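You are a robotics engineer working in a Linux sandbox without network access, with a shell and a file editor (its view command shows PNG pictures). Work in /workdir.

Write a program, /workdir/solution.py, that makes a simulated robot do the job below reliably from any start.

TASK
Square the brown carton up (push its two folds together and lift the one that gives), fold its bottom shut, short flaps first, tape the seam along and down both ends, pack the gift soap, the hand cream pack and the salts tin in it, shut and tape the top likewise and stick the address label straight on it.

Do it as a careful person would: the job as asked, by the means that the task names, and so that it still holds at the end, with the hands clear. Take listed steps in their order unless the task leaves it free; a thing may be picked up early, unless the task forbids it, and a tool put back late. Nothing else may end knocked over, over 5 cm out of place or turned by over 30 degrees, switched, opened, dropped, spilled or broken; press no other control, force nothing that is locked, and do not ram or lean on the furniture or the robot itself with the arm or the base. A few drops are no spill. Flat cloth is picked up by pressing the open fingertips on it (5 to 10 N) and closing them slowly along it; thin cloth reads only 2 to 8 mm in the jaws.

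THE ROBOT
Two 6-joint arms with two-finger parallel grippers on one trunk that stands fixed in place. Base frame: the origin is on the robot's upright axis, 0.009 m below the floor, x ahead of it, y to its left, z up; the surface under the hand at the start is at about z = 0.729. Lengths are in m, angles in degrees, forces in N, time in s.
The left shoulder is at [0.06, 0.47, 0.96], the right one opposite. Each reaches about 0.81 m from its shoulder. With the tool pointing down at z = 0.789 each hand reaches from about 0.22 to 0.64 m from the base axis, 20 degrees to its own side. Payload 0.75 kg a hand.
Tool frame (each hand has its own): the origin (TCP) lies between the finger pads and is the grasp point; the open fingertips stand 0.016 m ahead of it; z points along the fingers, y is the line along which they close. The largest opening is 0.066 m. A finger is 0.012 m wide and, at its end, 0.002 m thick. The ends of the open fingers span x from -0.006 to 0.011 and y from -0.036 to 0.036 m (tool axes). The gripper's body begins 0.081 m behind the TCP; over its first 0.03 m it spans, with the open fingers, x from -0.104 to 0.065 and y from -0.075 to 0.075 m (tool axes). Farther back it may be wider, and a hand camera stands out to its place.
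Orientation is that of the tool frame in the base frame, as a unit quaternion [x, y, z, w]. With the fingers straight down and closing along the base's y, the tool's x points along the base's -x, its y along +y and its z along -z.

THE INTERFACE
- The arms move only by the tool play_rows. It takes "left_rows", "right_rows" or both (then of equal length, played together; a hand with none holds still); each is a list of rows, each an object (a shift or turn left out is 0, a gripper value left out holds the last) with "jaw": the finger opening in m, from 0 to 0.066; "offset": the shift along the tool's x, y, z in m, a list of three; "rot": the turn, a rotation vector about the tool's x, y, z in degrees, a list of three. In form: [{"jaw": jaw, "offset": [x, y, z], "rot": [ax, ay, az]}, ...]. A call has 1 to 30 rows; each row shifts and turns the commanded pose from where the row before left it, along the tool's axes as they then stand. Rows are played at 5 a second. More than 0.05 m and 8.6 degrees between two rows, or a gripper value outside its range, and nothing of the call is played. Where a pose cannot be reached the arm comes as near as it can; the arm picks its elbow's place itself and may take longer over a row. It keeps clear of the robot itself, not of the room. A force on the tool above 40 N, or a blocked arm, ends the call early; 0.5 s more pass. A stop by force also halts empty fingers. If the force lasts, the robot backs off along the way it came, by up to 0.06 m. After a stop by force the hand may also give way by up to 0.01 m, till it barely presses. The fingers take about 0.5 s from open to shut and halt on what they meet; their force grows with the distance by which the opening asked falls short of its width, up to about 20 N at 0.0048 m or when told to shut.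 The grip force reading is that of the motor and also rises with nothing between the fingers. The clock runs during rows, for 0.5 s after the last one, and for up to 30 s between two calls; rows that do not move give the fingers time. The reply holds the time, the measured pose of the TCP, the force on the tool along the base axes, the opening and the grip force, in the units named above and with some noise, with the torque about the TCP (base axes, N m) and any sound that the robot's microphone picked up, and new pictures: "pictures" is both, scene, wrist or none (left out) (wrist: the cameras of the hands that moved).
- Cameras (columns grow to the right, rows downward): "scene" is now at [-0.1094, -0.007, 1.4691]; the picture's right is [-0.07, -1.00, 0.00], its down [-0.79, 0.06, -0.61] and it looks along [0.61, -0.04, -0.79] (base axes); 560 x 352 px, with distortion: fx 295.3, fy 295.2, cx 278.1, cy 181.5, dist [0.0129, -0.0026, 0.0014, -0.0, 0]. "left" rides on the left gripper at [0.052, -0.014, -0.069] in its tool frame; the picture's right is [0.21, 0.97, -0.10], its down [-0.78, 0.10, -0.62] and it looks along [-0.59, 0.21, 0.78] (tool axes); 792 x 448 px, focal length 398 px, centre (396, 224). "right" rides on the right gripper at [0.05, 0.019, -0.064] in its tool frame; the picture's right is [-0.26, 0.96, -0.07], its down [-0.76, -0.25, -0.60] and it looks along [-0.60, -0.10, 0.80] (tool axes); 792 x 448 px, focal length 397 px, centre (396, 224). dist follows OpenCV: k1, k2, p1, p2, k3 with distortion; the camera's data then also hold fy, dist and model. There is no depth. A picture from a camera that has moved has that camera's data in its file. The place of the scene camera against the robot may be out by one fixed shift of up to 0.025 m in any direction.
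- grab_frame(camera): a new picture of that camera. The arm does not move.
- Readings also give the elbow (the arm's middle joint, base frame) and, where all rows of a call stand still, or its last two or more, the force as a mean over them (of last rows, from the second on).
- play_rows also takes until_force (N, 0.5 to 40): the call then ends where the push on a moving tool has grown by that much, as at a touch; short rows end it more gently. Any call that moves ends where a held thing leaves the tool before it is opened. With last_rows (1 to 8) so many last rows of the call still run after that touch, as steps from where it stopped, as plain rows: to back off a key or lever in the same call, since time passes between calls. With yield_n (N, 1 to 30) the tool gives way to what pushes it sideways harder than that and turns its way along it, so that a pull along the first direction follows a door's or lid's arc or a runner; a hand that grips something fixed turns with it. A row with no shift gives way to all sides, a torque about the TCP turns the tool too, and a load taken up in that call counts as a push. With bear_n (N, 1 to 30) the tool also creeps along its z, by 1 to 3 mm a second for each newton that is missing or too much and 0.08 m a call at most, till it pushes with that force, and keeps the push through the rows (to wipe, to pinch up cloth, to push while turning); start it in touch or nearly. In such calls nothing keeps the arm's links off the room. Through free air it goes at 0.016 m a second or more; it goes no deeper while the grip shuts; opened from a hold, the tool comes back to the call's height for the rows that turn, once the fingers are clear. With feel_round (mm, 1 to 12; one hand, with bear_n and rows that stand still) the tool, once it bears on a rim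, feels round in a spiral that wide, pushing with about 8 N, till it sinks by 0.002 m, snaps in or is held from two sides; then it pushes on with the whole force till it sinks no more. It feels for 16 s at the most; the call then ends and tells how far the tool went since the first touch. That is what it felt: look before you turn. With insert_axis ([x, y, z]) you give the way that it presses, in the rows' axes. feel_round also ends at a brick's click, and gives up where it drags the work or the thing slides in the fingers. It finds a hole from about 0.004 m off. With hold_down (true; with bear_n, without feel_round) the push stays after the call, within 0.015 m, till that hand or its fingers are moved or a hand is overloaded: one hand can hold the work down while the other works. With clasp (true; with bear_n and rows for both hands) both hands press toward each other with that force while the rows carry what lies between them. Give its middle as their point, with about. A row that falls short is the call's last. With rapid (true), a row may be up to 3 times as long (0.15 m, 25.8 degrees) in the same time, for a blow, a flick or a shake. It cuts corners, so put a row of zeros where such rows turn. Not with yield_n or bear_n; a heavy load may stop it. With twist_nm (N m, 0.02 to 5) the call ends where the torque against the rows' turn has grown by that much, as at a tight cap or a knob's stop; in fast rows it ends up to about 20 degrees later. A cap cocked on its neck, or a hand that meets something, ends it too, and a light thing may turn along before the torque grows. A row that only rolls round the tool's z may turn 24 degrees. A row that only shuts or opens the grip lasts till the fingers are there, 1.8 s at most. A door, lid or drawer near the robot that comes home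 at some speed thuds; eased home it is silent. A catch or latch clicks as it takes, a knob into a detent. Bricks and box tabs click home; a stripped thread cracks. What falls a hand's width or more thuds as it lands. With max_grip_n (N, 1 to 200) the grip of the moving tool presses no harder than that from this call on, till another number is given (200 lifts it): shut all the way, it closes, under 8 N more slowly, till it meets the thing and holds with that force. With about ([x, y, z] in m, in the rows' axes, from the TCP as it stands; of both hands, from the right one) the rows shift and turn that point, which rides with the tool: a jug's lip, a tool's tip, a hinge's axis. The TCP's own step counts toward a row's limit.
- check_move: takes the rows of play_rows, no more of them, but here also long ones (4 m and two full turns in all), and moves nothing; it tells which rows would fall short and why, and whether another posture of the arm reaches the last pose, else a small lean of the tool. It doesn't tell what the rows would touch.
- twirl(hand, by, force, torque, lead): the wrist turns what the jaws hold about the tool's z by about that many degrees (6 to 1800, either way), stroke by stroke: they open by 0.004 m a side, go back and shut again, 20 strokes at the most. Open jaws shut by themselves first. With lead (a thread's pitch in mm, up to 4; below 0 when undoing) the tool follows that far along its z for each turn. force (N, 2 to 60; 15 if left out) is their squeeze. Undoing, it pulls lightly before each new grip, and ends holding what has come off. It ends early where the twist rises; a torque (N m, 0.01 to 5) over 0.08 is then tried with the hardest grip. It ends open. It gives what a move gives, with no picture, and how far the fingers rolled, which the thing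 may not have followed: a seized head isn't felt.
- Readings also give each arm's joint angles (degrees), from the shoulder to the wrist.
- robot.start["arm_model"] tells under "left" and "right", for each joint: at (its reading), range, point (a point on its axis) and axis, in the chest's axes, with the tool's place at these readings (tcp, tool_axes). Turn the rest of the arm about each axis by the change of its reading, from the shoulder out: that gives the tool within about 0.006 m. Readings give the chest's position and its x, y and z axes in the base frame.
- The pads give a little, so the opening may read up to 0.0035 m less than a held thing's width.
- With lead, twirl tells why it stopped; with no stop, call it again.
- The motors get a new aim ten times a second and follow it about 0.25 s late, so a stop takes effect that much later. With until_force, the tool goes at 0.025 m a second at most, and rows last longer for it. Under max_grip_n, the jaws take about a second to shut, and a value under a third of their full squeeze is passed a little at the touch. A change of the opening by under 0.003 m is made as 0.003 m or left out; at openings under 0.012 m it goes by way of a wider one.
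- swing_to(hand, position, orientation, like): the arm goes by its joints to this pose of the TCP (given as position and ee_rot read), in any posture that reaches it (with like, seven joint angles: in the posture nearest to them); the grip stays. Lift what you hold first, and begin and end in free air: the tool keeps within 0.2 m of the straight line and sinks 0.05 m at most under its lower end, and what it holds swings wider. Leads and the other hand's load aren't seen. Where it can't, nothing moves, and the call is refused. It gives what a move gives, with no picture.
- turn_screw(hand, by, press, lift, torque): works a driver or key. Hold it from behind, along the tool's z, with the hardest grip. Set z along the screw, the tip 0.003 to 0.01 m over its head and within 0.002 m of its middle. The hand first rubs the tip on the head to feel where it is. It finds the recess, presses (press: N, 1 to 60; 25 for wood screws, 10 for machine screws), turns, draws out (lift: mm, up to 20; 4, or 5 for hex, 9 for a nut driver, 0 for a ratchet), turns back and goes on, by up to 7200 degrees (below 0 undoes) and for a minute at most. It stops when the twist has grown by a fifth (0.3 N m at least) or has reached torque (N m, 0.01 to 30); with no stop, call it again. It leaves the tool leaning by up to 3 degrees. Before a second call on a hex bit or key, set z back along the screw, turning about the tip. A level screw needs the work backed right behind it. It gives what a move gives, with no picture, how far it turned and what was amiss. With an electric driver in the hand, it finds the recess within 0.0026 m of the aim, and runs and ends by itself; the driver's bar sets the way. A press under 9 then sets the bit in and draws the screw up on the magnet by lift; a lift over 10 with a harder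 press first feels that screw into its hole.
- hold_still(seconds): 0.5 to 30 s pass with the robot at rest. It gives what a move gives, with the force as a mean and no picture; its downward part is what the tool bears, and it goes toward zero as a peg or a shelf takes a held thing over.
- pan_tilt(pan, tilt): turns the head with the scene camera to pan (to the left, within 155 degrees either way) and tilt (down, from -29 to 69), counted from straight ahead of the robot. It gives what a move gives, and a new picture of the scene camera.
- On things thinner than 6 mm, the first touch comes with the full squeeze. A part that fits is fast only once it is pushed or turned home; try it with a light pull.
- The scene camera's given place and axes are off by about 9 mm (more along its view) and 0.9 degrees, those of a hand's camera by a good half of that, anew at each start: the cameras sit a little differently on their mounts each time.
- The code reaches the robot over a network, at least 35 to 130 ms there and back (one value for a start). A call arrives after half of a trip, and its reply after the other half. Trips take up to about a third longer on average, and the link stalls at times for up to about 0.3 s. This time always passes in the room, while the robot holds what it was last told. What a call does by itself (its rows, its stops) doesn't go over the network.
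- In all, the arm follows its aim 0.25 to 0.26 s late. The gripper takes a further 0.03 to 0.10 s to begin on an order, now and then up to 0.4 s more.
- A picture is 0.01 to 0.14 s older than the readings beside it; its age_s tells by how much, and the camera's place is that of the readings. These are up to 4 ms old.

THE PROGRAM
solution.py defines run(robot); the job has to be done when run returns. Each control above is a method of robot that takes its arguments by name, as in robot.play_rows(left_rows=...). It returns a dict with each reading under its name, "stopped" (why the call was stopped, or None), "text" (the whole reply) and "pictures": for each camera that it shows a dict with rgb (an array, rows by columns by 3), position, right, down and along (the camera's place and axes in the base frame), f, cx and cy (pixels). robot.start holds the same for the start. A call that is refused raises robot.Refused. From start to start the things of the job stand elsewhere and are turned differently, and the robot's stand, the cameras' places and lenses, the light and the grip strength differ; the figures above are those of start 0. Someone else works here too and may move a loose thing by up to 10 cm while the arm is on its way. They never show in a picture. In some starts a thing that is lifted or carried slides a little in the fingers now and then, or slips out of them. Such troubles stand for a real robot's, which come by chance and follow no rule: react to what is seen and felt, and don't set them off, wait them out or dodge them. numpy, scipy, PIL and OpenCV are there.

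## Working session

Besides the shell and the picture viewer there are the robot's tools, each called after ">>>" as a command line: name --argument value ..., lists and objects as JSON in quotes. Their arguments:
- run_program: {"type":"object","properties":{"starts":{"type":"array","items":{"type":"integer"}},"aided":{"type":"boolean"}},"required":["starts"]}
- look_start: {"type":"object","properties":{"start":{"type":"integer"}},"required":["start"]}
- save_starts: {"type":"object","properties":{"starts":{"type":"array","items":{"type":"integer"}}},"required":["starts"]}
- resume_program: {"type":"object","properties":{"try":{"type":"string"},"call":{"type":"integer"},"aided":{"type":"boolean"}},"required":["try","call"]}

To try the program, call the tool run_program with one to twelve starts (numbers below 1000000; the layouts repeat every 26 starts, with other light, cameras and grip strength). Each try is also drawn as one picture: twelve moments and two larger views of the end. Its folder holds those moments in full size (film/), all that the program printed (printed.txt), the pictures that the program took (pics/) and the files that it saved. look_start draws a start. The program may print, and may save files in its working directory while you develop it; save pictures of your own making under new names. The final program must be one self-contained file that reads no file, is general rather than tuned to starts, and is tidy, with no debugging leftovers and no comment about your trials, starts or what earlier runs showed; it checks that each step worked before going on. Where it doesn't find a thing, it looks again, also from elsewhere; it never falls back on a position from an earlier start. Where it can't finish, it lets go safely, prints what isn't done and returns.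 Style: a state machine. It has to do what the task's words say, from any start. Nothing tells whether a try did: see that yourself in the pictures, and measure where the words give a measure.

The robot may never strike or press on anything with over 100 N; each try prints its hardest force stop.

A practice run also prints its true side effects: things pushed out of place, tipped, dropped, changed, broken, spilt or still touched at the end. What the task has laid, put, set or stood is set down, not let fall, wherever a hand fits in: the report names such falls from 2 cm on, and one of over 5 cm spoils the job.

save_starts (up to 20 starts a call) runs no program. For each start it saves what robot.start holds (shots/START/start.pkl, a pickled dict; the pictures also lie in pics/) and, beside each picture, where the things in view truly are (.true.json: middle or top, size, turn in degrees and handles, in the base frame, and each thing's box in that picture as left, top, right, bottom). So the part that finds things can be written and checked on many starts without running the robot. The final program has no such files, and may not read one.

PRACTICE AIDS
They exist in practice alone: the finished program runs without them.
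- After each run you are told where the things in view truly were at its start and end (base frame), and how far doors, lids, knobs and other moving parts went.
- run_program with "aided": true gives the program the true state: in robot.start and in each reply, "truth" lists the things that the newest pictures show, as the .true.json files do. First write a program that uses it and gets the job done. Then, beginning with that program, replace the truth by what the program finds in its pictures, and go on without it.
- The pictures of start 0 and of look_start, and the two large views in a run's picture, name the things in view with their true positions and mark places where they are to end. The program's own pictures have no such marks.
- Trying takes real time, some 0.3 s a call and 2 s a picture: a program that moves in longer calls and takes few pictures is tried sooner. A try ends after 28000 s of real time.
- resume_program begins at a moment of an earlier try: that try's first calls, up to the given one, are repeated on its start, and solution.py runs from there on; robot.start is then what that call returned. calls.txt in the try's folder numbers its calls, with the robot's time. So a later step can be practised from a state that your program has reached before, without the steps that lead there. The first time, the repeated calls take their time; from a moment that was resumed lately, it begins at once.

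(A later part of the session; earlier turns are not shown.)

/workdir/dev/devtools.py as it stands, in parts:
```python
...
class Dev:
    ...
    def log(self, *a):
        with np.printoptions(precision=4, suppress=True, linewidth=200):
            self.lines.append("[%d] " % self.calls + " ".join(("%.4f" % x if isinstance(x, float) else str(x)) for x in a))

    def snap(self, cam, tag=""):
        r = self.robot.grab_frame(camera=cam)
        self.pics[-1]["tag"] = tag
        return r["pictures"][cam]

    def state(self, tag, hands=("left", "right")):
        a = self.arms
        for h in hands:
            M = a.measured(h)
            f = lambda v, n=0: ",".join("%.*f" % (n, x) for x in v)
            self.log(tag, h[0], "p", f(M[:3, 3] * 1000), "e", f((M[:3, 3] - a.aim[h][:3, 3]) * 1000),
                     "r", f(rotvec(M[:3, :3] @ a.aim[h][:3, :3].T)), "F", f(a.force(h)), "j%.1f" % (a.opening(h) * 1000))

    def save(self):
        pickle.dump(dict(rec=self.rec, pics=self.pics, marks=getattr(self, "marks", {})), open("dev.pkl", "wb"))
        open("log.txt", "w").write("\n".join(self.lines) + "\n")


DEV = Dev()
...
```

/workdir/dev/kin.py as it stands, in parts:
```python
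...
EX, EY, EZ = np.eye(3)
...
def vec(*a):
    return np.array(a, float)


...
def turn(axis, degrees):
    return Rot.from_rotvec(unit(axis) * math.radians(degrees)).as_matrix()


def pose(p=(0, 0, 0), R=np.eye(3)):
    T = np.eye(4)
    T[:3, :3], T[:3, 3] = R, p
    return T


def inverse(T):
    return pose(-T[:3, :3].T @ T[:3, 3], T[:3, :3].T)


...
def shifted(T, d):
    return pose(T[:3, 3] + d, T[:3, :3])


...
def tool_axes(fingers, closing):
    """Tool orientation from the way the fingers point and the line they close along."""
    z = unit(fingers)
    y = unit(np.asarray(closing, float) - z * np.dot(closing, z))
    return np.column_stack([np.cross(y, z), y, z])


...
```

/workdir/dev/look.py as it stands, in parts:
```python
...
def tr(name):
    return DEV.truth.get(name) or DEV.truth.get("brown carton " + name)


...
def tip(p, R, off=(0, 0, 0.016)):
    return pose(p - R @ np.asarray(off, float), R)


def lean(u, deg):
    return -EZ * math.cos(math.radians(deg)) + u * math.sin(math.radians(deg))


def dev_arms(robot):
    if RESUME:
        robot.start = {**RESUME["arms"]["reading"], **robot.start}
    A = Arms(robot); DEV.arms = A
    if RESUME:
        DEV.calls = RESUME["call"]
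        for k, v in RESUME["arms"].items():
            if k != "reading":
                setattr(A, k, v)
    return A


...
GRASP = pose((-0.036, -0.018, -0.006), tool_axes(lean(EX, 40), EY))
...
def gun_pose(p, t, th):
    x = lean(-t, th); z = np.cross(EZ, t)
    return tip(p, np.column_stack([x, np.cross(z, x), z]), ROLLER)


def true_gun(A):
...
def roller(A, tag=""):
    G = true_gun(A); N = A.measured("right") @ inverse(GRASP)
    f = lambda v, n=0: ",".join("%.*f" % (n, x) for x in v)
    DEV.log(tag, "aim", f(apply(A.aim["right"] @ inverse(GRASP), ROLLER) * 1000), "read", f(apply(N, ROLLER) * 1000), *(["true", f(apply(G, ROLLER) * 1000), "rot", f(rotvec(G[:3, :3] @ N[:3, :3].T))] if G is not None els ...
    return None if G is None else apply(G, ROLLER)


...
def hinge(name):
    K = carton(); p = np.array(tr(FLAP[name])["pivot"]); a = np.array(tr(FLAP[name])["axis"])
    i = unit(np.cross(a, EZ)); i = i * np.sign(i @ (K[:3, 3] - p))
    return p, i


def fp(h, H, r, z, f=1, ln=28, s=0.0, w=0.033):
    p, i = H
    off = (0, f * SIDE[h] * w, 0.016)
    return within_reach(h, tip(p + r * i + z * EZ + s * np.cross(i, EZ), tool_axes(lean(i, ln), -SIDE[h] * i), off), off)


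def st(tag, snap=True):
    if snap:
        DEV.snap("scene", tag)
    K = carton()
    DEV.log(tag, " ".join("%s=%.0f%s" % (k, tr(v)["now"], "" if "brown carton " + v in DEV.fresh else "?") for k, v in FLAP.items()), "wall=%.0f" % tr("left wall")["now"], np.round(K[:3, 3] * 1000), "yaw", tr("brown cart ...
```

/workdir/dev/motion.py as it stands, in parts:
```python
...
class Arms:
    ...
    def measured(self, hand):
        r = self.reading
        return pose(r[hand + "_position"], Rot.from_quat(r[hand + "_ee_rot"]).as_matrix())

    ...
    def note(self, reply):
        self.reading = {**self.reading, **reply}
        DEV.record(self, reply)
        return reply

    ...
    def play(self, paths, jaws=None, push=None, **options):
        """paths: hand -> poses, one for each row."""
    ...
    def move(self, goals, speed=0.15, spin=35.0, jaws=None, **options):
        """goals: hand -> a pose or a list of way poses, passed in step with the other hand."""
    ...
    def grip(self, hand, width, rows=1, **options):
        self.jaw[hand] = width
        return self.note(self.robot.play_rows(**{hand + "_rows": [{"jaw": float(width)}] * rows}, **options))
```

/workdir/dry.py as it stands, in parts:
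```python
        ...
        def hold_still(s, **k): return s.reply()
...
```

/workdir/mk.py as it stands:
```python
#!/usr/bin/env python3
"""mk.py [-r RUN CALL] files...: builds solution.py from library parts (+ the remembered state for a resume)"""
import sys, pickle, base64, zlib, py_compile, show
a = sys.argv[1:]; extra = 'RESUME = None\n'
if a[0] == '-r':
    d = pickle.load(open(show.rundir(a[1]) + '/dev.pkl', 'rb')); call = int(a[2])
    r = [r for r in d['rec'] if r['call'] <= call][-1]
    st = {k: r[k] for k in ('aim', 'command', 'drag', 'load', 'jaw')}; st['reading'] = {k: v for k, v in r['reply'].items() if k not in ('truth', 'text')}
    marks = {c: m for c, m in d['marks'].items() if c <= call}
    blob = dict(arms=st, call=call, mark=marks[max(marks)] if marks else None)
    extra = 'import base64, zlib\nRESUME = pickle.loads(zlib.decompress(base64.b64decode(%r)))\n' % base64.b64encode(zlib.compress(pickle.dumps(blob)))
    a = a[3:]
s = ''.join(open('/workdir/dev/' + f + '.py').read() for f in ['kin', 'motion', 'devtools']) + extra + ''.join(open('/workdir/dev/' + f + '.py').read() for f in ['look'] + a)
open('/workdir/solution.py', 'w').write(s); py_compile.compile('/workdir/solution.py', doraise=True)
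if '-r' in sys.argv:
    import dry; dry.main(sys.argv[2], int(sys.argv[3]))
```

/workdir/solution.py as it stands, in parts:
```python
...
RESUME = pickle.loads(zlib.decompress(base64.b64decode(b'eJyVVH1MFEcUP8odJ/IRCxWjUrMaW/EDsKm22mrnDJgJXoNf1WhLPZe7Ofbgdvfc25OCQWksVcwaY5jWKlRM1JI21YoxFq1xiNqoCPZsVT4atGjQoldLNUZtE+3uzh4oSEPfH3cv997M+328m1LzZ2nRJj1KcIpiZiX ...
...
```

```bash
cd /workdir && ./show.py 5 3 5 6 7 -c 2 -s 0.9; sed -n '/^def experiment/,$p' runs/023_start19/solution.py; ./lg 23 | grep -v "bb=" | cut -c1-140 | tail -14
```

```text
def experiment(robot):
    global GRASP
    A = dev_arms(robot)
    DEV.snap("scene")
    v = turn(EZ, 10) @ EX; u = turn(EZ, 10) @ EY
    GRASP = inverse(true_gun(A)) @ A.measured("right")
    c = vec(0.398, -0.096, 0.806) - u * (0.002 + 0.0123)
    at = lambda p, a: tip(p, turn(EZ, 100 - a), ROLLER) @ GRASP
    A.move({"right": shifted(A.aim["right"], vec(0.05, -0.12, 0))})
    A.move({"right": [at(c - 0.05 * u + 0.1 * EZ, 25), at(c - 0.02 * u, 25)]}); e = roller(A, "near") - (c - 0.02 * u)
    c = c - e - 0.02 * v
    A.play({"left": [A.aim["left"]] * 3}, push={"left": -14 * EZ - 4 * u})
    A.move({"right": at(c, 25)}, speed=0.03); roller(A, "touch")
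    A.play({"right": [at(c, 25)] * 8}, push={"right": 3.5 * EZ + 8 * u}); roller(A, "press"); angles()
    for k in range(1, 3):
        A.move({"right": at(c + v * 0.025 * k, 25)}, speed=0.03); roller(A, "go"); angles()
    DEV.snap("scene")
    A.move({"right": at(c + v * 0.05 - 0.04 * u, 25)}, speed=0.03, push={"right": 3.5 * EZ}); roller(A, "off"); angles()
    DEV.snap("scene")
    DEV.log(A.reading["text"][:600])
left_contact_force: [2.2, 0.8, 18.7]
left_moment: [0.02, 0.58, -0.24]
left_opening: 0.0653
left_gripper_force: 0.1
left_joint angles: [41.5, 12.8, 0.0, 110.8, 32.2, 35.9, -60.1]
left_elbow: [0.1529, 0.3868, 1.2391]
right_position: [0.3689, -0.3135, 0.8247]
right_ee_rot: [-0.578, 0.773, 0.143, 0.22]
right_contact_force: [9.2, 4.0, -12.8]
right_moment: [-0.39, -0.24, -0.27]
right_opening: 0.0218
right_gripper_force: 25.3
right_joint angles: [12.7, 10.2, 0.0, 135.4, 58.3, 29.9, -111.5]
right_elbow: [0.
```

View /workdir/tmp/a.png

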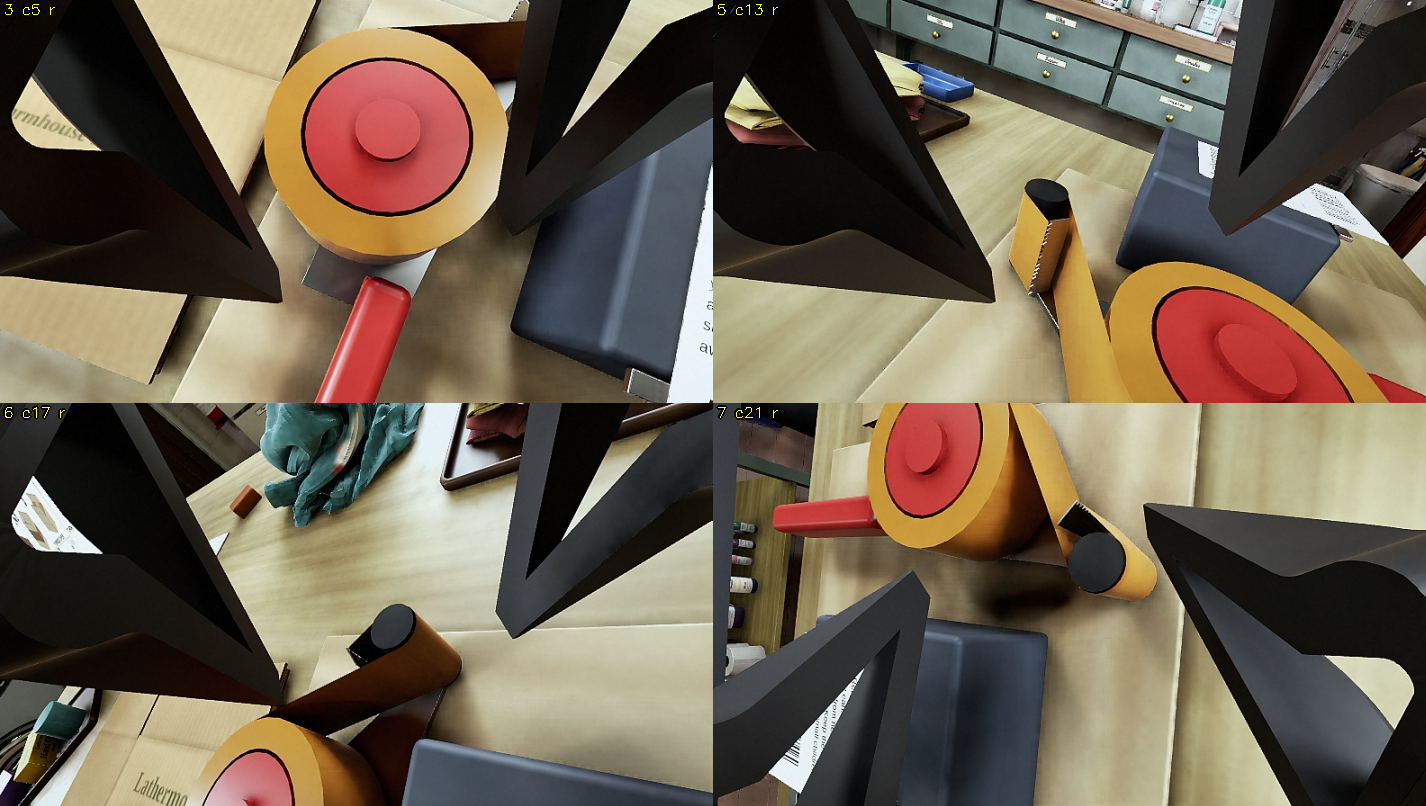

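```bash
cd /workdir && cat > dev/x.py <<'EOF'


def experiment(robot):
    global GRASP
    A = dev_arms(robot)
    st("begin")
    L, R = hinge("L"), hinge("R")
    A.move({"right": [fp("right", R, -0.025, 0.0), fp("right", R, -0.025, 0.08), fp("right", R, -0.02, 0.11, -1), fp("right", R, -0.02, 0.058, -1)]}, speed=0.06)
    A.move({"left": [fp("left", L, 0.045, 0.03), fp("left", L, 0.0, 0.04), fp("left", L, 0.045, 0.05, -1), fp("left", L, 0.05, 0.0, -1), fp("left", L, 0.055, -0.003, -1)]}, speed=0.06); st("caged")
    for r, z, f in ((0.0, 0.058, 2), (0.015, 0.056, 6), (0.03, 0.05, 6), (0.045, 0.037, 4), (0.055, 0.015, 1), (0.055, -0.005, 0)):
        A.move({"right": fp("right", R, r, z, -1), "left": A.aim["left"]}, speed=0.03, push={"left": L[1] * f, "right": R[1] * f}); st("r%.3f" % r)
    DEV.state("")
    A.move({"left": [fp("left", L, 0.045, 0.06, -1), fp("left", L, 0.0, 0.09, -1)]}, speed=0.06)
    A.note(robot.hold_still(seconds=5))
    A.move({"right": [fp("right", R, 0.045, 0.06, -1), fp("right", R, -0.1, 0.09, -1)]}, speed=0.1); st("free")
    L, R = hinge("L"), hinge("R"); c = (L[0] + R[0]) / 2 + 0.002 * EZ; u = R[1]; t = np.cross(EZ, u)
    DEV.log(c, u, t)
    Rl = tool_axes(lean(-u, 45), -t)
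    A.move({"left": tip(c + 0.06 * t - 0.028 * u + 0.06 * EZ, Rl)}, jaws={"left": 0.02})
    A.move({"left": tip(c + 0.06 * t - 0.022 * u + 0.004 * EZ, Rl)}, speed=0.04, push={"left": -10 * EZ}); st("held"); DEV.state("", ["left"]); DEV.snap("left")
    g = tr("red tape gun"); G = pose(g["centre"], turn(EZ, g["yaw"]))
    T = G @ GRASP
    A.move({"right": shifted(T, 0.1 * EZ)})
    A.move({"right": T}, speed=0.05)
    A.grip("right", 0.0, 3)
    A.move({"right": shifted(T, 0.03 * EZ)}, speed=0.05, push={"right": 3.5 * EZ})
    A.move({"right": shifted(T, 0.17 * EZ)}, speed=0.08)
    A.move({"right": gun_pose(vec(0.42, -0.22, 0.95), t, 20) @ GRASP}); st("gun"); roller(A)
    DEV.marks = {DEV.calls: (c, u, t, inverse(true_gun(A)) @ A.measured("right"))}
EOF
./mk.py -r 35 149 x
```

```text
Traceback (most recent call last):
  File "/workdir/solution.py", line 341, in run
    experiment(robot)
    ~~~~~~~~~~^^^^^^^
  File "/workdir/solution.py", line 490, in experiment
    g = tr("red tape gun"); G = pose(g["centre"], turn(EZ, g["yaw"]))
                                     ~^^^^^^^^^^
TypeError: 'NoneType' object is not subscriptable

dry: 0 jumps
```

>>> resume_program --try "runs/035_start19" --call 149 --aided true

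```text
start 19: the program ran to its end; ended at 279 s after 24 calls; force stops 0; side effects: parcel back bottom is still touched; parcel front bottom is still touched; picture: runs/036_start19/film.png
truly, at the start (base frame, m): brown carton middle [0.35, 0.069, 0.729], turned -87.0 degrees; gift soap middle [0.319, 0.418, 0.749], turned 69.0 degrees; brown carton inside top [0.306, 0.066, 0.806], turned -87.0 degrees; hand cream pack middle [0.413, 0.371, 0.75], turned 53.0 degrees; salts tin middle [0.483, 0.356, 0.754], turned -176.0 degrees; address label middle [0.461, -0.417, 0.811], turned -81.0 degrees; brown carton back wall middle [0.359, -0.081, 0.738], turned to 178.0 degrees (shut 90.0, open 0.0); order tray middle [0.399, 0.384, 0.733], turned -110.0 degrees; brown carton left wall middle [0.348, 0.104, 0.736], turned to 2.0 degrees (shut 90.0, open 0.0); brown carton back bottom flap middle [0.27, -0.086, 0.738], turned to 0.0 degrees (shut 90.0, open 0.0); brown carton back top flap middle [0.448, -0.075, 0.738], turned to 0.0 degrees (shut 90.0, open 0.0); brown carton front bottom flap middle [0.261, 0.064, 0.729], turned to 0.0 degrees (shut 90.0, open 0.0); brown carton front top flap middle [0.439, 0.074, 0.729], turned to 0.0 degrees (shut 90.0, open 0.0); brown carton left bottom flap middle [0.263, 0.099, 0.736], turned to 0.0 degrees (shut 90.0, open 0.0); brown carton left top flap middle [0.433, 0.109, 0.736], turned to 0.0 degrees (shut 90.0, open 0.0); red tape gun middle [0.431, -0.274, 0.764], turned 9.0 degrees
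truly, at the end (base frame, m): gift soap middle [0.321, 0.418, 0.749], turned 69.0 degrees; hand cream pack middle [0.416, 0.371, 0.75], turned 54.0 degrees; salts tin middle [0.485, 0.356, 0.754], turned -176.0 degrees; address label middle [0.461, -0.417, 0.811], turned -81.0 degrees; brown carton back bottom flap middle [0.335, 0.011, 0.923], turned to 61.6 degrees (shut 90.0, open 0.0); brown carton right bottom flap middle [0.307, 0.088, 0.901], turned to 88.9 degrees (shut 90.0, open 0.0); brown carton back wall middle [0.314, -0.015, 0.854], turned to 92.0 degrees (shut 90.0, open 0.0); brown carton right wall middle [0.278, 0.114, 0.854], turned to 88.0 degrees (shut 90.0, open 0.0); brown carton front bottom flap middle [0.394, 0.073, 0.921], turned to 64.8 degrees (shut 90.0, open 0.0); brown carton left bottom flap middle [0.422, -0.004, 0.901], turned to 89.0 degrees (shut 90.0, open 0.0); brown carton back top flap middle [0.312, -0.018, 0.765], turned to -4.6 degrees (shut 90.0, open 0.0); brown carton right top flap middle [0.279, 0.114, 0.769], turned to 0.0 degrees (shut 90.0, open 0.0); brown carton left wall middle [0.451, -0.029, 0.854], turned to 88.0 degrees (shut 90.0, open 0.0); brown carton left top flap middle [0.451, -0.029, 0.769], turned to -0.1 degrees (shut 90.0, open 0.0); red tape gun middle [0.431, -0.274, 0.764], turned 9.0 degrees; tape board middle [0.445, -0.348, 0.731], turned -81.0 degrees
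truly, parts that move: brown carton back wall turns from 90 (shut) to 0 (open) degrees: 178 at the start, 92 to 178 on the way, 92 at the end; brown carton left wall turns from 90 (shut) to 0 (open) degrees: 2 at the start, 2 to 88 on the way, 88 at the end; brown carton back bottom flap turns from 90 (shut) to 0 (open) degrees: 0 at the start, -1.4 to 85 on the way, 61.6 at the end; brown carton back top flap turns from 90 (shut) to 0 (open) degrees: 0 at the start, -4.6 to 3.8 on the way, -4.6 at the end; brown carton front bottom flap turns from 90 (shut) to 0 (open) degrees: 0 at the start, -1.1 to 90.3 on the way, 64.8 at the end; brown carton front top flap turns from 90 (shut) to 0 (open) degrees: 0 at the start, -1.9 to 8.7 on the way, 6.1 at the end; brown carton left bottom flap turns from 90 (shut) to 0 (open) degrees: 0 at the start, 0 to 145.6 on the way, 89 at the end; brown carton left top flap turns from 90 (shut) to 0 (open) degrees: 0 at the start, -0.1 to 0 on the way, -0.1 at the end
Traceback (most recent call last):
  File "solution.py", line 341, in run
    experiment(robot)
    ~~~~~~~~~~^^^^^^^
  File "solution.py", line 490, in experiment
    g = tr("red tape gun"); G = pose(g["centre"], turn(EZ, g["yaw"]))
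                                     ~^^^^^^^^^^
TypeError: 'NoneType' object is not subscriptable
```

```bash
cd /workdir && ./lg; ./show.py l 2 5 8 9 10 12 -c 3 -s 0.5 --crop 190,70,414,250
```

```text
[150] begin near=90 far=90 L=90 R=-1 wall=87 [347.  -5. 854.] yaw 152.0000 tilt 90
[153] caged near=90 far=90 L=88 R=-1 wall=88 [344.  -8. 854.] yaw 152.0000 tilt 90
[155] r0.000 near=89 far=90 L=87 R=10 wall=88 [344.  -8. 854.] yaw 152.0000 tilt 90
[157] r0.015 near=90 far=90 L=88 R=22 wall=87 [344.  -8. 855.] yaw 152.0000 tilt 89
[159] r0.030 near=90 far=90 L=90 R=36 wall=87 [344.  -8. 857.] yaw 152.0000 tilt 88
[161] r0.045 near=90 far=90 L=90 R=52 wall=87 [344.  -7. 857.] yaw 152.0000 tilt 88
[163] r0.055 near=90 far=90 L=88 R=68 wall=87 [348.  -2. 854.] yaw 151.0000 tilt 90
[165] r0.055 near=90 far=90 L=88 R=82 wall=87 [349.   1. 853.] yaw 151.0000 tilt 90
[165]  l p 385,49,905 e 8,4,5 r -0,-0,1 F -8,12,4 j66.0
[165]  r p 320,-53,909 e 4,1,11 r 1,-1,-0 F 0,-1,14 j66.0
[169] free near=88 far=89 L=52 R=49 wall=88 [350.   2. 854.] yaw 151.0000 tilt 90
[169] [0.3495 0.002  0.907 ] [ 0.4831  0.8756 -0.    ] [-0.8756  0.4831  0.    ]
[172] held near=89 far=89 L=65 R=62 wall=88 [365.  42. 854.] yaw 140.0000 tilt 90
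[172]  l p 284,17,925 e -8,-5,2 r -1,-1,-1 F 2,-6,16 j19.8
[173] Traceback (most recent call last):
  File "solution.py", line 341, in run
    experiment(robot)
    ~~~~~~~~~~^^^^^^^
  File "solution.py", line 490, in experiment
    g = tr("red tape gun"); G = pose(g["centre"], turn(EZ, g["yaw"]))
                                     ~^^^^^^^^^^
TypeError: 'NoneType' object is not subscriptable
```

View /workdir/tmp/a.png

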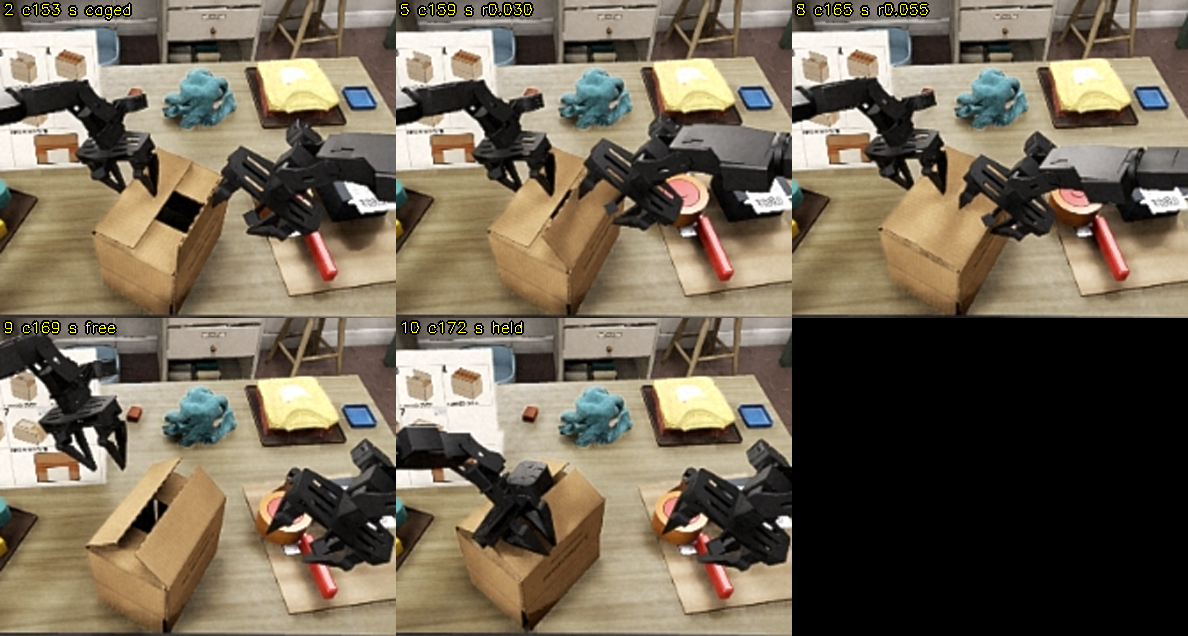

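```bash
cd /workdir
cat > dev/x.py <<'EOF'


def experiment(robot):
    global GRASP
    A = dev_arms(robot)
    st("begin")
    L, R = hinge("L"), hinge("R")
    A.move({"right": fp("right", R, 0.045, -0.003, -1, s=0.025)}, speed=0.03, push={"right": -6 * EZ}); st("slid")
    A.move({"left": [fp("left", L, 0.045, 0.03, -1), fp("left", L, 0.03, 0.075, -1)]}, speed=0.06); st("free")
    L, R = hinge("L"), hinge("R"); c = (L[0] + R[0]) / 2 + 0.002 * EZ; u = R[1]; t = np.cross(EZ, u)
    Rl = tool_axes(lean(-u, 48), -t)
    A.move({"left": tip(c + 0.07 * t + 0.04 * u + 0.06 * EZ, Rl)}, jaws={"left": 0.02})
    A.move({"left": [tip(c + 0.07 * t + a * u + h * EZ, Rl) for a, h in ((0.02, 0.03), (0.01, 0.012), (-0.015, 0.012), (-0.018, 0.004))]}, speed=0.03, push={"left": -10 * EZ}); st("held"); DEV.state(""); DEV.snap("left")
    A.move({"right": [fp("right", R, 0.04, 0.03, -1, s=0.025), fp("right", R, -0.1, 0.09, -1)]}, speed=0.1, push={"right": 0 * EZ}); st("alone")
    G = pose([0.431, -0.274, 0.764], turn(EZ, 9))
    T = G @ GRASP
    A.move({"right": shifted(T, 0.1 * EZ)})
    A.move({"right": T}, speed=0.05)
    A.grip("right", 0.0, 3)
    A.move({"right": shifted(T, 0.03 * EZ)}, speed=0.05, push={"right": 3.5 * EZ})
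    A.move({"right": shifted(T, 0.17 * EZ)}, speed=0.08)
    A.move({"right": gun_pose(vec(0.42, -0.22, 0.95), t, 20) @ GRASP}); st("gun"); roller(A)
    L, R = hinge("L"), hinge("R"); c = (L[0] + R[0]) / 2 + 0.002 * EZ; u = R[1]; t = np.cross(EZ, u)
    DEV.marks = {DEV.calls: (c, u, t, inverse(true_gun(A)) @ A.measured("right"))}
EOF
./mk.py -r 36 165 x
```

```text
Traceback (most recent call last):
  File "/workdir/solution.py", line 341, in run
    experiment(robot)
    ~~~~~~~~~~^^^^^^^
  File "/workdir/solution.py", line 493, in experiment
    DEV.marks = {DEV.calls: (c, u, t, inverse(true_gun(A)) @ A.measured("right"))}
                                      ~~~~~~~^^^^^^^^^^^^^
  File "/workdir/solution.py", line 32, in inverse
    return pose(-T[:3, :3].T @ T[:3, 3], T[:3, :3].T)
                 ~^^^^^^^^
TypeError: 'NoneType' object is not subscriptable

dry: 0 jumps
```

>>> resume_program --try "runs/036_start19" --call 165 --aided true

```text
start 19: the program ran to its end; ended at 290 s after 18 calls; force stops 0; side effects: parcel gun is still touched; parcel back bottom is still touched; parcel front bottom is still touched; picture: runs/037_start19/film.png
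truly, at the start (base frame, m): brown carton middle [0.35, 0.069, 0.729], turned -87.0 degrees; gift soap middle [0.319, 0.418, 0.749], turned 69.0 degrees; brown carton inside top [0.306, 0.066, 0.806], turned -87.0 degrees; hand cream pack middle [0.413, 0.371, 0.75], turned 53.0 degrees; salts tin middle [0.483, 0.356, 0.754], turned -176.0 degrees; address label middle [0.461, -0.417, 0.811], turned -81.0 degrees; brown carton back wall middle [0.359, -0.081, 0.738], turned to 178.0 degrees (shut 90.0, open 0.0); order tray middle [0.399, 0.384, 0.733], turned -110.0 degrees; brown carton left wall middle [0.348, 0.104, 0.736], turned to 2.0 degrees (shut 90.0, open 0.0); brown carton back bottom flap middle [0.27, -0.086, 0.738], turned to 0.0 degrees (shut 90.0, open 0.0); brown carton back top flap middle [0.448, -0.075, 0.738], turned to 0.0 degrees (shut 90.0, open 0.0); brown carton front bottom flap middle [0.261, 0.064, 0.729], turned to 0.0 degrees (shut 90.0, open 0.0); brown carton front top flap middle [0.439, 0.074, 0.729], turned to 0.0 degrees (shut 90.0, open 0.0); brown carton left bottom flap middle [0.263, 0.099, 0.736], turned to 0.0 degrees (shut 90.0, open 0.0); brown carton left top flap middle [0.433, 0.109, 0.736], turned to 0.0 degrees (shut 90.0, open 0.0); red tape gun middle [0.431, -0.274, 0.764], turned 9.0 degrees
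truly, at the end (base frame, m): gift soap middle [0.321, 0.418, 0.749], turned 69.0 degrees; brown carton inside top [0.345, -0.015, 0.898], turned 152.0 degrees; hand cream pack middle [0.416, 0.371, 0.75], turned 54.0 degrees; salts tin middle [0.485, 0.356, 0.754], turned -176.0 degrees; address label middle [0.461, -0.417, 0.811], turned -81.0 degrees; brown carton right bottom flap middle [0.283, 0.02, 0.9], turned to 90.4 degrees (shut 90.0, open 0.0); red tape gun middle [0.421, -0.219, 1.092], turned -29.0 degrees; brown carton right wall middle [0.249, 0.037, 0.854], turned to 92.1 degrees (shut 90.0, open 0.0); brown carton front bottom flap middle [0.363, 0.019, 0.905], turned to 89.6 degrees (shut 90.0, open 0.0); brown carton back bottom flap middle [0.332, -0.052, 0.904], turned to 90.4 degrees (shut 90.0, open 0.0); brown carton back wall middle [0.313, -0.085, 0.854], turned to 87.9 degrees (shut 90.0, open 0.0); brown carton right top flap middle [0.249, 0.037, 0.769], turned to 0.0 degrees (shut 90.0, open 0.0); brown carton back top flap middle [0.316, -0.081, 0.765], turned to 6.6 degrees (shut 90.0, open 0.0); order tray middle [0.402, 0.384, 0.733], turned -110.0 degrees; label feeder middle [0.487, -0.412, 0.773], turned -81.0 degrees; tape board middle [0.445, -0.348, 0.731], turned -81.0 degrees
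truly, parts that move: brown carton back wall turns from 90 (shut) to 0 (open) degrees: 178 at the start, 87.9 to 178 on the way, 87.9 at the end; brown carton left wall turns from 90 (shut) to 0 (open) degrees: 2 at the start, 2 to 92 on the way, 92 at the end; brown carton back bottom flap turns from 90 (shut) to 0 (open) degrees: 0 at the start, -1.4 to 90.4 on the way, 90.4 at the end; brown carton back top flap turns from 90 (shut) to 0 (open) degrees: 0 at the start, -2.5 to 6.6 on the way, 6.6 at the end; brown carton front bottom flap turns from 90 (shut) to 0 (open) degrees: 0 at the start, 0 to 90.3 on the way, 89.6 at the end; brown carton front top flap turns from 90 (shut) to 0 (open) degrees: 0 at the start, 0 to 0 on the way, 0 at the end; brown carton left bottom flap turns from 90 (shut) to 0 (open) degrees: 0 at the start, 0 to 90.1 on the way, 90.1 at the end; brown carton left top flap turns from 90 (shut) to 0 (open) degrees: 0 at the start, -0.1 to 0 on the way, -0.1 at the end
```

```bash
cd /workdir && ./lg; ./show.py l -c 3 -s 0.5 --crop 190,70,414,250
```

```text
[166] begin near=90 far=90 L=88 R=82 wall=87 [349.   1. 853.] yaw 151.0000 tilt 90
[168] slid near=90 far=90 L=88 R=90 wall=92 [350.  -8. 854.] yaw 151.0000 tilt 90
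[170] free near=90 far=90 L=52 R=90 wall=92 [350.  -8. 854.] yaw 151.0000 tilt 90
[173] held near=90 far=90 L=90 R=90 wall=92 [350. -12. 854.] yaw 152.0000 tilt 90
[173]  l p 288,27,923 e 3,7,1 r 1,-0,0 F -3,12,21 j20.8
[173]  r p 327,-69,902 e -8,0,2 r -0,-0,1 F -0,4,7 j65.8
[176] alone near=90 far=90? L=90 R=90 wall=92 [348. -16. 854.] yaw 152.0000 tilt 90
[183] gun near=90 far=90? L=90 R=90 wall=92 [348. -17. 854.] yaw 152.0000 tilt 90
[183]  aim 420,-220,950 read 417,-215,947 true 436,-227,943 rot -4,-6,-0 F 3,1,-10 j22.1
```

View /workdir/tmp/a.png

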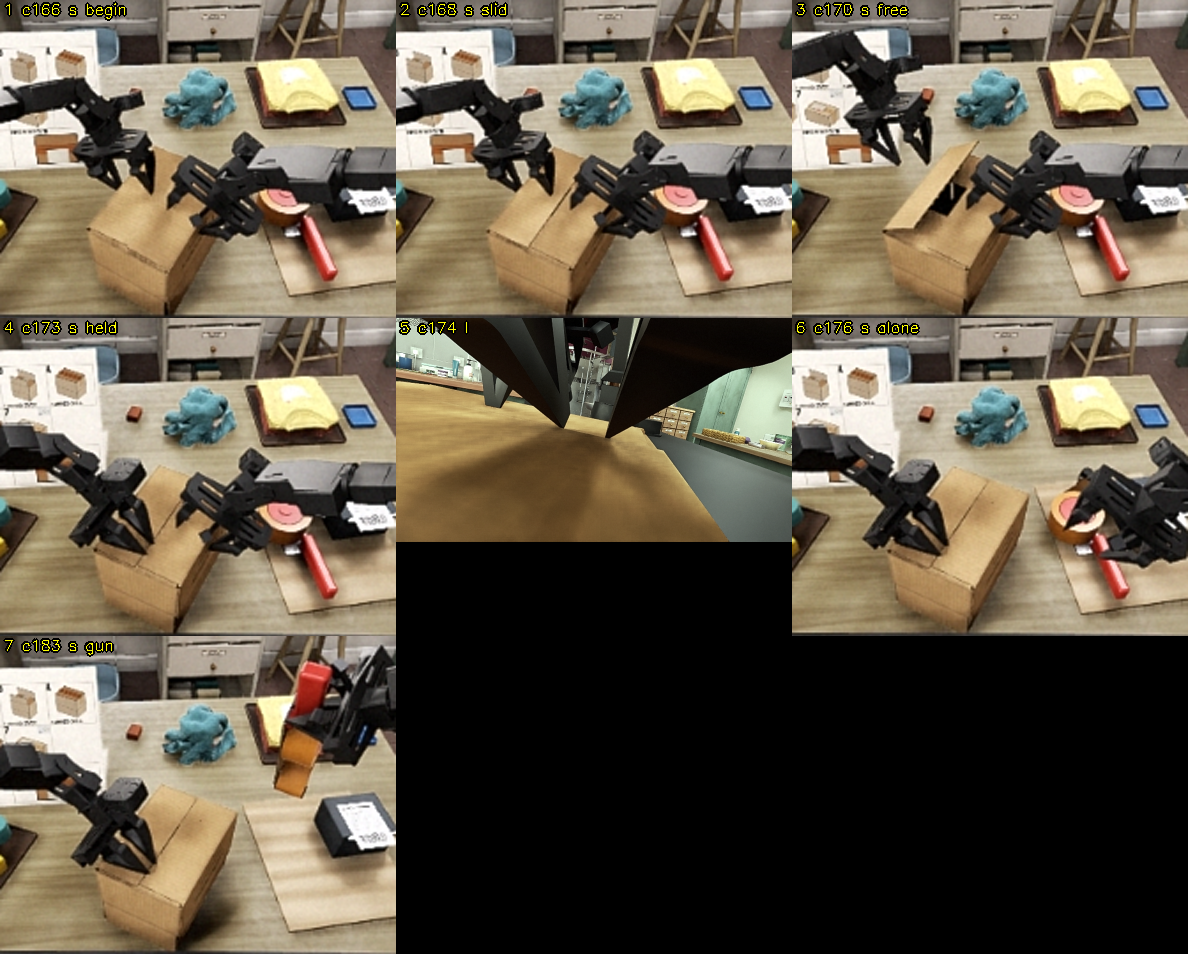

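```bash
cd /workdir
cat > dev/x.py <<'EOF'


def experiment(robot):
    global GRASP
    A = dev_arms(robot)
    c, u, t, GRASP = RESUME["mark"]
    at = lambda s, h, th: gun_pose(c + s * t + h * EZ, t, th) @ GRASP
    DEV.log(c - 0.124 * t, c - 0.06 * t + 0.0123 * EZ)
    A.move({"right": [at(-0.15, 0.04, 10), at(-0.145, -0.035, 8)]}, speed=0.08); st("near"); roller(A)
    A.move({"right": at(-0.124, -0.035, 8)}, speed=0.03); roller(A, "touch")
    A.play({"right": [A.aim["right"]] * 8}, push={"right": 3.5 * EZ + 5 * t}); st("press"); roller(A)
    A.note(robot.hold_still(seconds=1.5))
    A.move({"right": at(-0.124, -0.005, 8)}, speed=0.02); st("up"); roller(A)
    A.move({"right": [at(-0.121, 0.008, 8), at(-0.11, 0.0123, 8), at(-0.095, 0.0123, 8)]}, speed=0.02, push={"right": -5 * EZ}); st("top"); roller(A)
    A.note(robot.hold_still(seconds=1.5))
    A.move({"right": at(-0.06, 0.0123, 0)}, speed=0.02, push={"right": -10 * EZ}); st("along"); roller(A)
    A.move({"right": at(-0.03, 0.0123, -10)}, speed=0.02); st("along"); roller(A)
    A.move({"right": at(-0.03, 0.05, -10)}, speed=0.03, push={"right": 3.5 * EZ}); st("lift"); roller(A)
EOF
./mk.py -r 37 183 x
```

```text
dry: 0 jumps
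```

>>> resume_program --try "runs/037_start19" --call 183 --aided true

```text
start 19: the program ran to its end; ended at 294 s after 2 calls; force stops 0; side effects: parcel gun is still touched; parcel back bottom is still touched; parcel front bottom is still touched; picture: runs/038_start19/film.png
truly, at the start (base frame, m): brown carton middle [0.35, 0.069, 0.729], turned -87.0 degrees; gift soap middle [0.319, 0.418, 0.749], turned 69.0 degrees; brown carton inside top [0.306, 0.066, 0.806], turned -87.0 degrees; hand cream pack middle [0.413, 0.371, 0.75], turned 53.0 degrees; salts tin middle [0.483, 0.356, 0.754], turned -176.0 degrees; address label middle [0.461, -0.417, 0.811], turned -81.0 degrees; brown carton back wall middle [0.359, -0.081, 0.738], turned to 178.0 degrees (shut 90.0, open 0.0); order tray middle [0.399, 0.384, 0.733], turned -110.0 degrees; brown carton left wall middle [0.348, 0.104, 0.736], turned to 2.0 degrees (shut 90.0, open 0.0); brown carton back bottom flap middle [0.27, -0.086, 0.738], turned to 0.0 degrees (shut 90.0, open 0.0); brown carton back top flap middle [0.448, -0.075, 0.738], turned to 0.0 degrees (shut 90.0, open 0.0); brown carton front bottom flap middle [0.261, 0.064, 0.729], turned to 0.0 degrees (shut 90.0, open 0.0); brown carton front top flap middle [0.439, 0.074, 0.729], turned to 0.0 degrees (shut 90.0, open 0.0); brown carton left bottom flap middle [0.263, 0.099, 0.736], turned to 0.0 degrees (shut 90.0, open 0.0); brown carton left top flap middle [0.433, 0.109, 0.736], turned to 0.0 degrees (shut 90.0, open 0.0); red tape gun middle [0.431, -0.274, 0.764], turned 9.0 degrees
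truly, at the end (base frame, m): brown carton middle [0.382, 0.052, 0.854], turned 152.0 degrees; gift soap middle [0.321, 0.418, 0.749], turned 69.0 degrees; brown carton inside top [0.345, -0.015, 0.898], turned 152.0 degrees; hand cream pack middle [0.416, 0.371, 0.75], turned 54.0 degrees; salts tin middle [0.485, 0.356, 0.754], turned -176.0 degrees; address label middle [0.461, -0.417, 0.811], turned -81.0 degrees; brown carton right bottom flap middle [0.283, 0.02, 0.9], turned to 90.4 degrees (shut 90.0, open 0.0); red tape gun middle [0.5, -0.098, 1.018], turned -27.0 degrees; brown carton right wall middle [0.249, 0.037, 0.854], turned to 92.1 degrees (shut 90.0, open 0.0); brown carton front bottom flap middle [0.363, 0.019, 0.905], turned to 89.6 degrees (shut 90.0, open 0.0); brown carton back bottom flap middle [0.332, -0.052, 0.904], turned to 90.4 degrees (shut 90.0, open 0.0); brown carton back wall middle [0.313, -0.085, 0.854], turned to 87.9 degrees (shut 90.0, open 0.0); brown carton left bottom flap middle [0.412, -0.053, 0.9], turned to 90.1 degrees (shut 90.0, open 0.0); brown carton right top flap middle [0.249, 0.037, 0.769], turned to 0.0 degrees (shut 90.0, open 0.0); brown carton back top flap middle [0.316, -0.081, 0.765], turned to 6.6 degrees (shut 90.0, open 0.0); brown carton left wall middle [0.446, -0.07, 0.854], turned to 92.1 degrees (shut 90.0, open 0.0)
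truly, parts that move: brown carton back wall turns from 90 (shut) to 0 (open) degrees: 178 at the start, 87.9 to 178 on the way, 87.9 at the end; brown carton left wall turns from 90 (shut) to 0 (open) degrees: 2 at the start, 2 to 92.1 on the way, 92.1 at the end; brown carton back bottom flap turns from 90 (shut) to 0 (open) degrees: 0 at the start, 0 to 90.4 on the way, 90.4 at the end; brown carton back top flap turns from 90 (shut) to 0 (open) degrees: 0 at the start, -2.5 to 6.6 on the way, 6.6 at the end; brown carton front bottom flap turns from 90 (shut) to 0 (open) degrees: 0 at the start, 0 to 89.7 on the way, 89.6 at the end; brown carton front top flap turns from 90 (shut) to 0 (open) degrees: 0 at the start, 0 to 0 on the way, 0 at the end; brown carton left bottom flap turns from 90 (shut) to 0 (open) degrees: 0 at the start, 0 to 90.1 on the way, 90.1 at the end; brown carton left top flap turns from 90 (shut) to 0 (open) degrees: 0 at the start, 0 to 0 on the way, 0 at the end
ion.py", line 341, in run
    experiment(robot)
    ~~~~~~~~~~^^^^^^^
  File "solution.py", line 478, in experiment
    A.move({"right": [at(-0.15, 0.04, 10), at(-0.145, -0.035, 8)]}, speed=0.08); st("near"); roller(A)
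                                                                                 ~~^^^^^^^^
  File "solution.py", line 468, in st
    K = carton()
  File "solution.py", line 441, in carton
    z = -unit(tr("left wall")["axis"]); x = g("left wall") - g("right wall"); x = unit(x - z * (x @ z))
              ~~~~~~~~~~~~~~~^^^^^^^^
TypeError: 'NoneType' object is not subscriptable
```

```bash
cd /workdir && ./lg; ./show.py l -c 4 -s 0.45 --crop 230,60,400,230
```

```text
[183] [ 0.4564 -0.0759  0.906 ] [ 0.4002 -0.0452  0.9183]
[185] Traceback (most recent call last):
  File "solution.py", line 341, in run
    experiment(robot)
    ~~~~~~~~~~^^^^^^^
  File "solution.py", line 478, in experiment
    A.move({"right": [at(-0.15, 0.04, 10), at(-0.145, -0.035, 8)]}, speed=0.08); st("near"); roller(A)
                                                                                 ~~^^^^^^^^
  File "solution.py", line 468, in st
    K = carton()
  File "solution.py", line 441, in carton
    z = -unit(tr("left wall")["axis"]); x = g("left wall") - g("right wall"); x = unit(x - z * (x @ z))
              ~~~~~~~~~~~~~~~^^^^^^^^
TypeError: 'NoneType' object is not subscriptable
```

View /workdir/tmp/a.png

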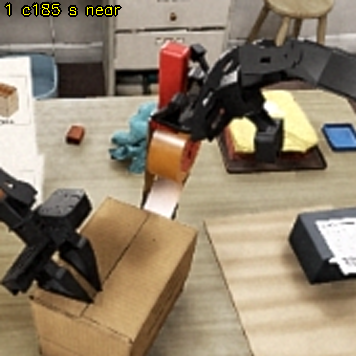

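```bash
cd /workdir && python3 - <<'EOF'
import re
s=open('mk.py').read()
s=s.replace("    blob = dict(arms=st,", "    truth = dict(d.get('truth0', {}))\n    for c, t in sorted([(p['call'], p['truth']) for p in d['pics']] + [(x['call'], {t['name']: t for t in x['reply'].get('truth') or []}) for x in d['rec']], key=lambda x: x[0]):\n        if c <= call: truth.update(t)\n    blob = dict(truth=truth, arms=st,")
open('mk.py','w').write(s)
s=open('dev/look.py').read()
s=s.replace('''        DEV.calls = RESUME["call"]
''','''        DEV.calls = RESUME["call"]; DEV.truth = {**RESUME["truth"], **DEV.truth}; DEV.truth0 = dict(DEV.truth); DEV.marks = {0: RESUME["mark"]}
''')
open('dev/look.py','w').write(s)
s=open('dev/devtools.py').read()
s=s.replace('marks=getattr(self, "marks", {})','truth0=getattr(self, "truth0", {}), marks=getattr(self, "marks", {})')
open('dev/devtools.py','w').write(s)
EOF
./mk.py -r 37 183 x
```

```text
dry: 0 jumps
```

>>> resume_program --try "runs/037_start19" --call 183 --aided true

```text
start 19: the program ran to its end; ended at 312 s after 17 calls; force stops 0; side effects: parcel gun is still touched; parcel back bottom is still touched; parcel front bottom is still touched; picture: runs/039_start19/film.png
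truly, at the start (base frame, m): brown carton middle [0.35, 0.069, 0.729], turned -87.0 degrees; gift soap middle [0.319, 0.418, 0.749], turned 69.0 degrees; brown carton inside top [0.306, 0.066, 0.806], turned -87.0 degrees; hand cream pack middle [0.413, 0.371, 0.75], turned 53.0 degrees; salts tin middle [0.483, 0.356, 0.754], turned -176.0 degrees; address label middle [0.461, -0.417, 0.811], turned -81.0 degrees; brown carton back wall middle [0.359, -0.081, 0.738], turned to 178.0 degrees (shut 90.0, open 0.0); order tray middle [0.399, 0.384, 0.733], turned -110.0 degrees; brown carton left wall middle [0.348, 0.104, 0.736], turned to 2.0 degrees (shut 90.0, open 0.0); brown carton back bottom flap middle [0.27, -0.086, 0.738], turned to 0.0 degrees (shut 90.0, open 0.0); brown carton back top flap middle [0.448, -0.075, 0.738], turned to 0.0 degrees (shut 90.0, open 0.0); brown carton front bottom flap middle [0.261, 0.064, 0.729], turned to 0.0 degrees (shut 90.0, open 0.0); brown carton front top flap middle [0.439, 0.074, 0.729], turned to 0.0 degrees (shut 90.0, open 0.0); brown carton left bottom flap middle [0.263, 0.099, 0.736], turned to 0.0 degrees (shut 90.0, open 0.0); brown carton left top flap middle [0.433, 0.109, 0.736], turned to 0.0 degrees (shut 90.0, open 0.0); red tape gun middle [0.431, -0.274, 0.764], turned 9.0 degrees
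truly, at the end (base frame, m): gift soap middle [0.321, 0.418, 0.749], turned 69.0 degrees; brown carton inside top [0.342, -0.017, 0.898], turned 151.0 degrees; hand cream pack middle [0.416, 0.371, 0.75], turned 54.0 degrees; salts tin middle [0.485, 0.356, 0.754], turned -176.0 degrees; address label middle [0.461, -0.417, 0.811], turned -81.0 degrees; brown carton right bottom flap middle [0.281, 0.018, 0.9], turned to 90.4 degrees (shut 90.0, open 0.0); red tape gun middle [0.437, -0.068, 1.072], turned 167.0 degrees; brown carton front bottom flap middle [0.36, 0.017, 0.905], turned to 89.7 degrees (shut 90.0, open 0.0); brown carton right wall middle [0.246, 0.035, 0.854], turned to 92.2 degrees (shut 90.0, open 0.0); brown carton back bottom flap middle [0.328, -0.054, 0.904], turned to 90.4 degrees (shut 90.0, open 0.0); brown carton back wall middle [0.31, -0.087, 0.853], turned to 87.8 degrees (shut 90.0, open 0.0); brown carton right top flap middle [0.247, 0.036, 0.769], turned to -0.0 degrees (shut 90.0, open 0.0); brown carton back top flap middle [0.313, -0.083, 0.765], turned to 7.4 degrees (shut 90.0, open 0.0); order tray middle [0.402, 0.384, 0.733], turned -110.0 degrees; tape board middle [0.445, -0.348, 0.731], turned -81.0 degrees
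truly, parts that move: brown carton back wall turns from 90 (shut) to 0 (open) degrees: 178 at the start, 87.8 to 178 on the way, 87.8 at the end; brown carton left wall turns from 90 (shut) to 0 (open) degrees: 2 at the start, 2 to 92.2 on the way, 92.2 at the end; brown carton back bottom flap turns from 90 (shut) to 0 (open) degrees: 0 at the start, 0 to 90.4 on the way, 90.4 at the end; brown carton back top flap turns from 90 (shut) to 0 (open) degrees: 0 at the start, 0 to 8.2 on the way, 7.4 at the end; brown carton front bottom flap turns from 90 (shut) to 0 (open) degrees: 0 at the start, 0 to 89.7 on the way, 89.7 at the end; brown carton front top flap turns from 90 (shut) to 0 (open) degrees: 0 at the start, 0 to 0 on the way, 0 at the end; brown carton left bottom flap turns from 90 (shut) to 0 (open) degrees: 0 at the start, 0 to 90.2 on the way, 90.2 at the end; brown carton left top flap turns from 90 (shut) to 0 (open) degrees: 0 at the start, 0 to 0 on the way, 0 at the end
```

```bash
cd /workdir && ./lg; ./show.py l -c 4 -s 0.45 --crop 230,60,400,230
```

```text
[183] [ 0.4564 -0.0759  0.906 ] [ 0.4002 -0.0452  0.9183]
[185] near near=90 far=90? L=90 R=90 wall=92 [348. -17. 854.] yaw 152.0000 tilt 90
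[185]  aim 475,-86,871 read 476,-84,877 true 471,-82,873 rot 0,1,-0 F 1,0,2 j22.1
[186] touch aim 456,-76,871 read 462,-78,867 true 458,-77,864 rot 0,1,-0 F 18,12,-3 j22.1
[188] press near=90 far=90? L=90 R=90 wall=92 [348. -17. 854.] yaw 152.0000 tilt 90
[188]  aim 456,-76,871 read 460,-77,867 true 457,-74,864 rot 0,0,0 F 13,7,-6 j22.1
[190] NOTE heard rip
[191] up near=90 far=90? L=90 R=90 wall=92 [348. -17. 854.] yaw 152.0000 tilt 90
[191]  aim 456,-76,901 read 457,-76,894 true 459,-76,891 rot -1,-1,0 F 6,0,-12 j22.4
[192] NOTE heard rip
[193] top near=90 far=90? L=90 R=90 wall=92 [348. -17. 854.] yaw 152.0000 tilt 90
[193]  aim 431,-62,918 read 450,-87,898 true 453,-86,896 rot -0,-1,0 F 20,10,-0 j22.4
[196] along near=90 far=90? L=90 R=90 wall=92 [347. -17. 854.] yaw 152.0000 tilt 90
[196]  aim 400,-45,918 read 428,-80,896 true 448,-91,891 rot -3,-6,0 F 4,-2,0 j24.2
[198] along near=90 far=90 L=90 R=90 wall=92 [347. -17. 854.] yaw 152.0000 tilt 90
[198]  aim 374,-31,918 read 416,-76,890 true 445,-95,880 rot -6,-8,0 F -0,-6,-3 j26.0
[200] lift near=90 far=90? L=90 R=90 wall=92 [346. -17. 853.] yaw 152.0000 tilt 90
[200]  aim 374,-31,956 read 372,-31,951 true 368,-36,943 rot -1,1,-0 F -3,-1,-12 j21.6
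```

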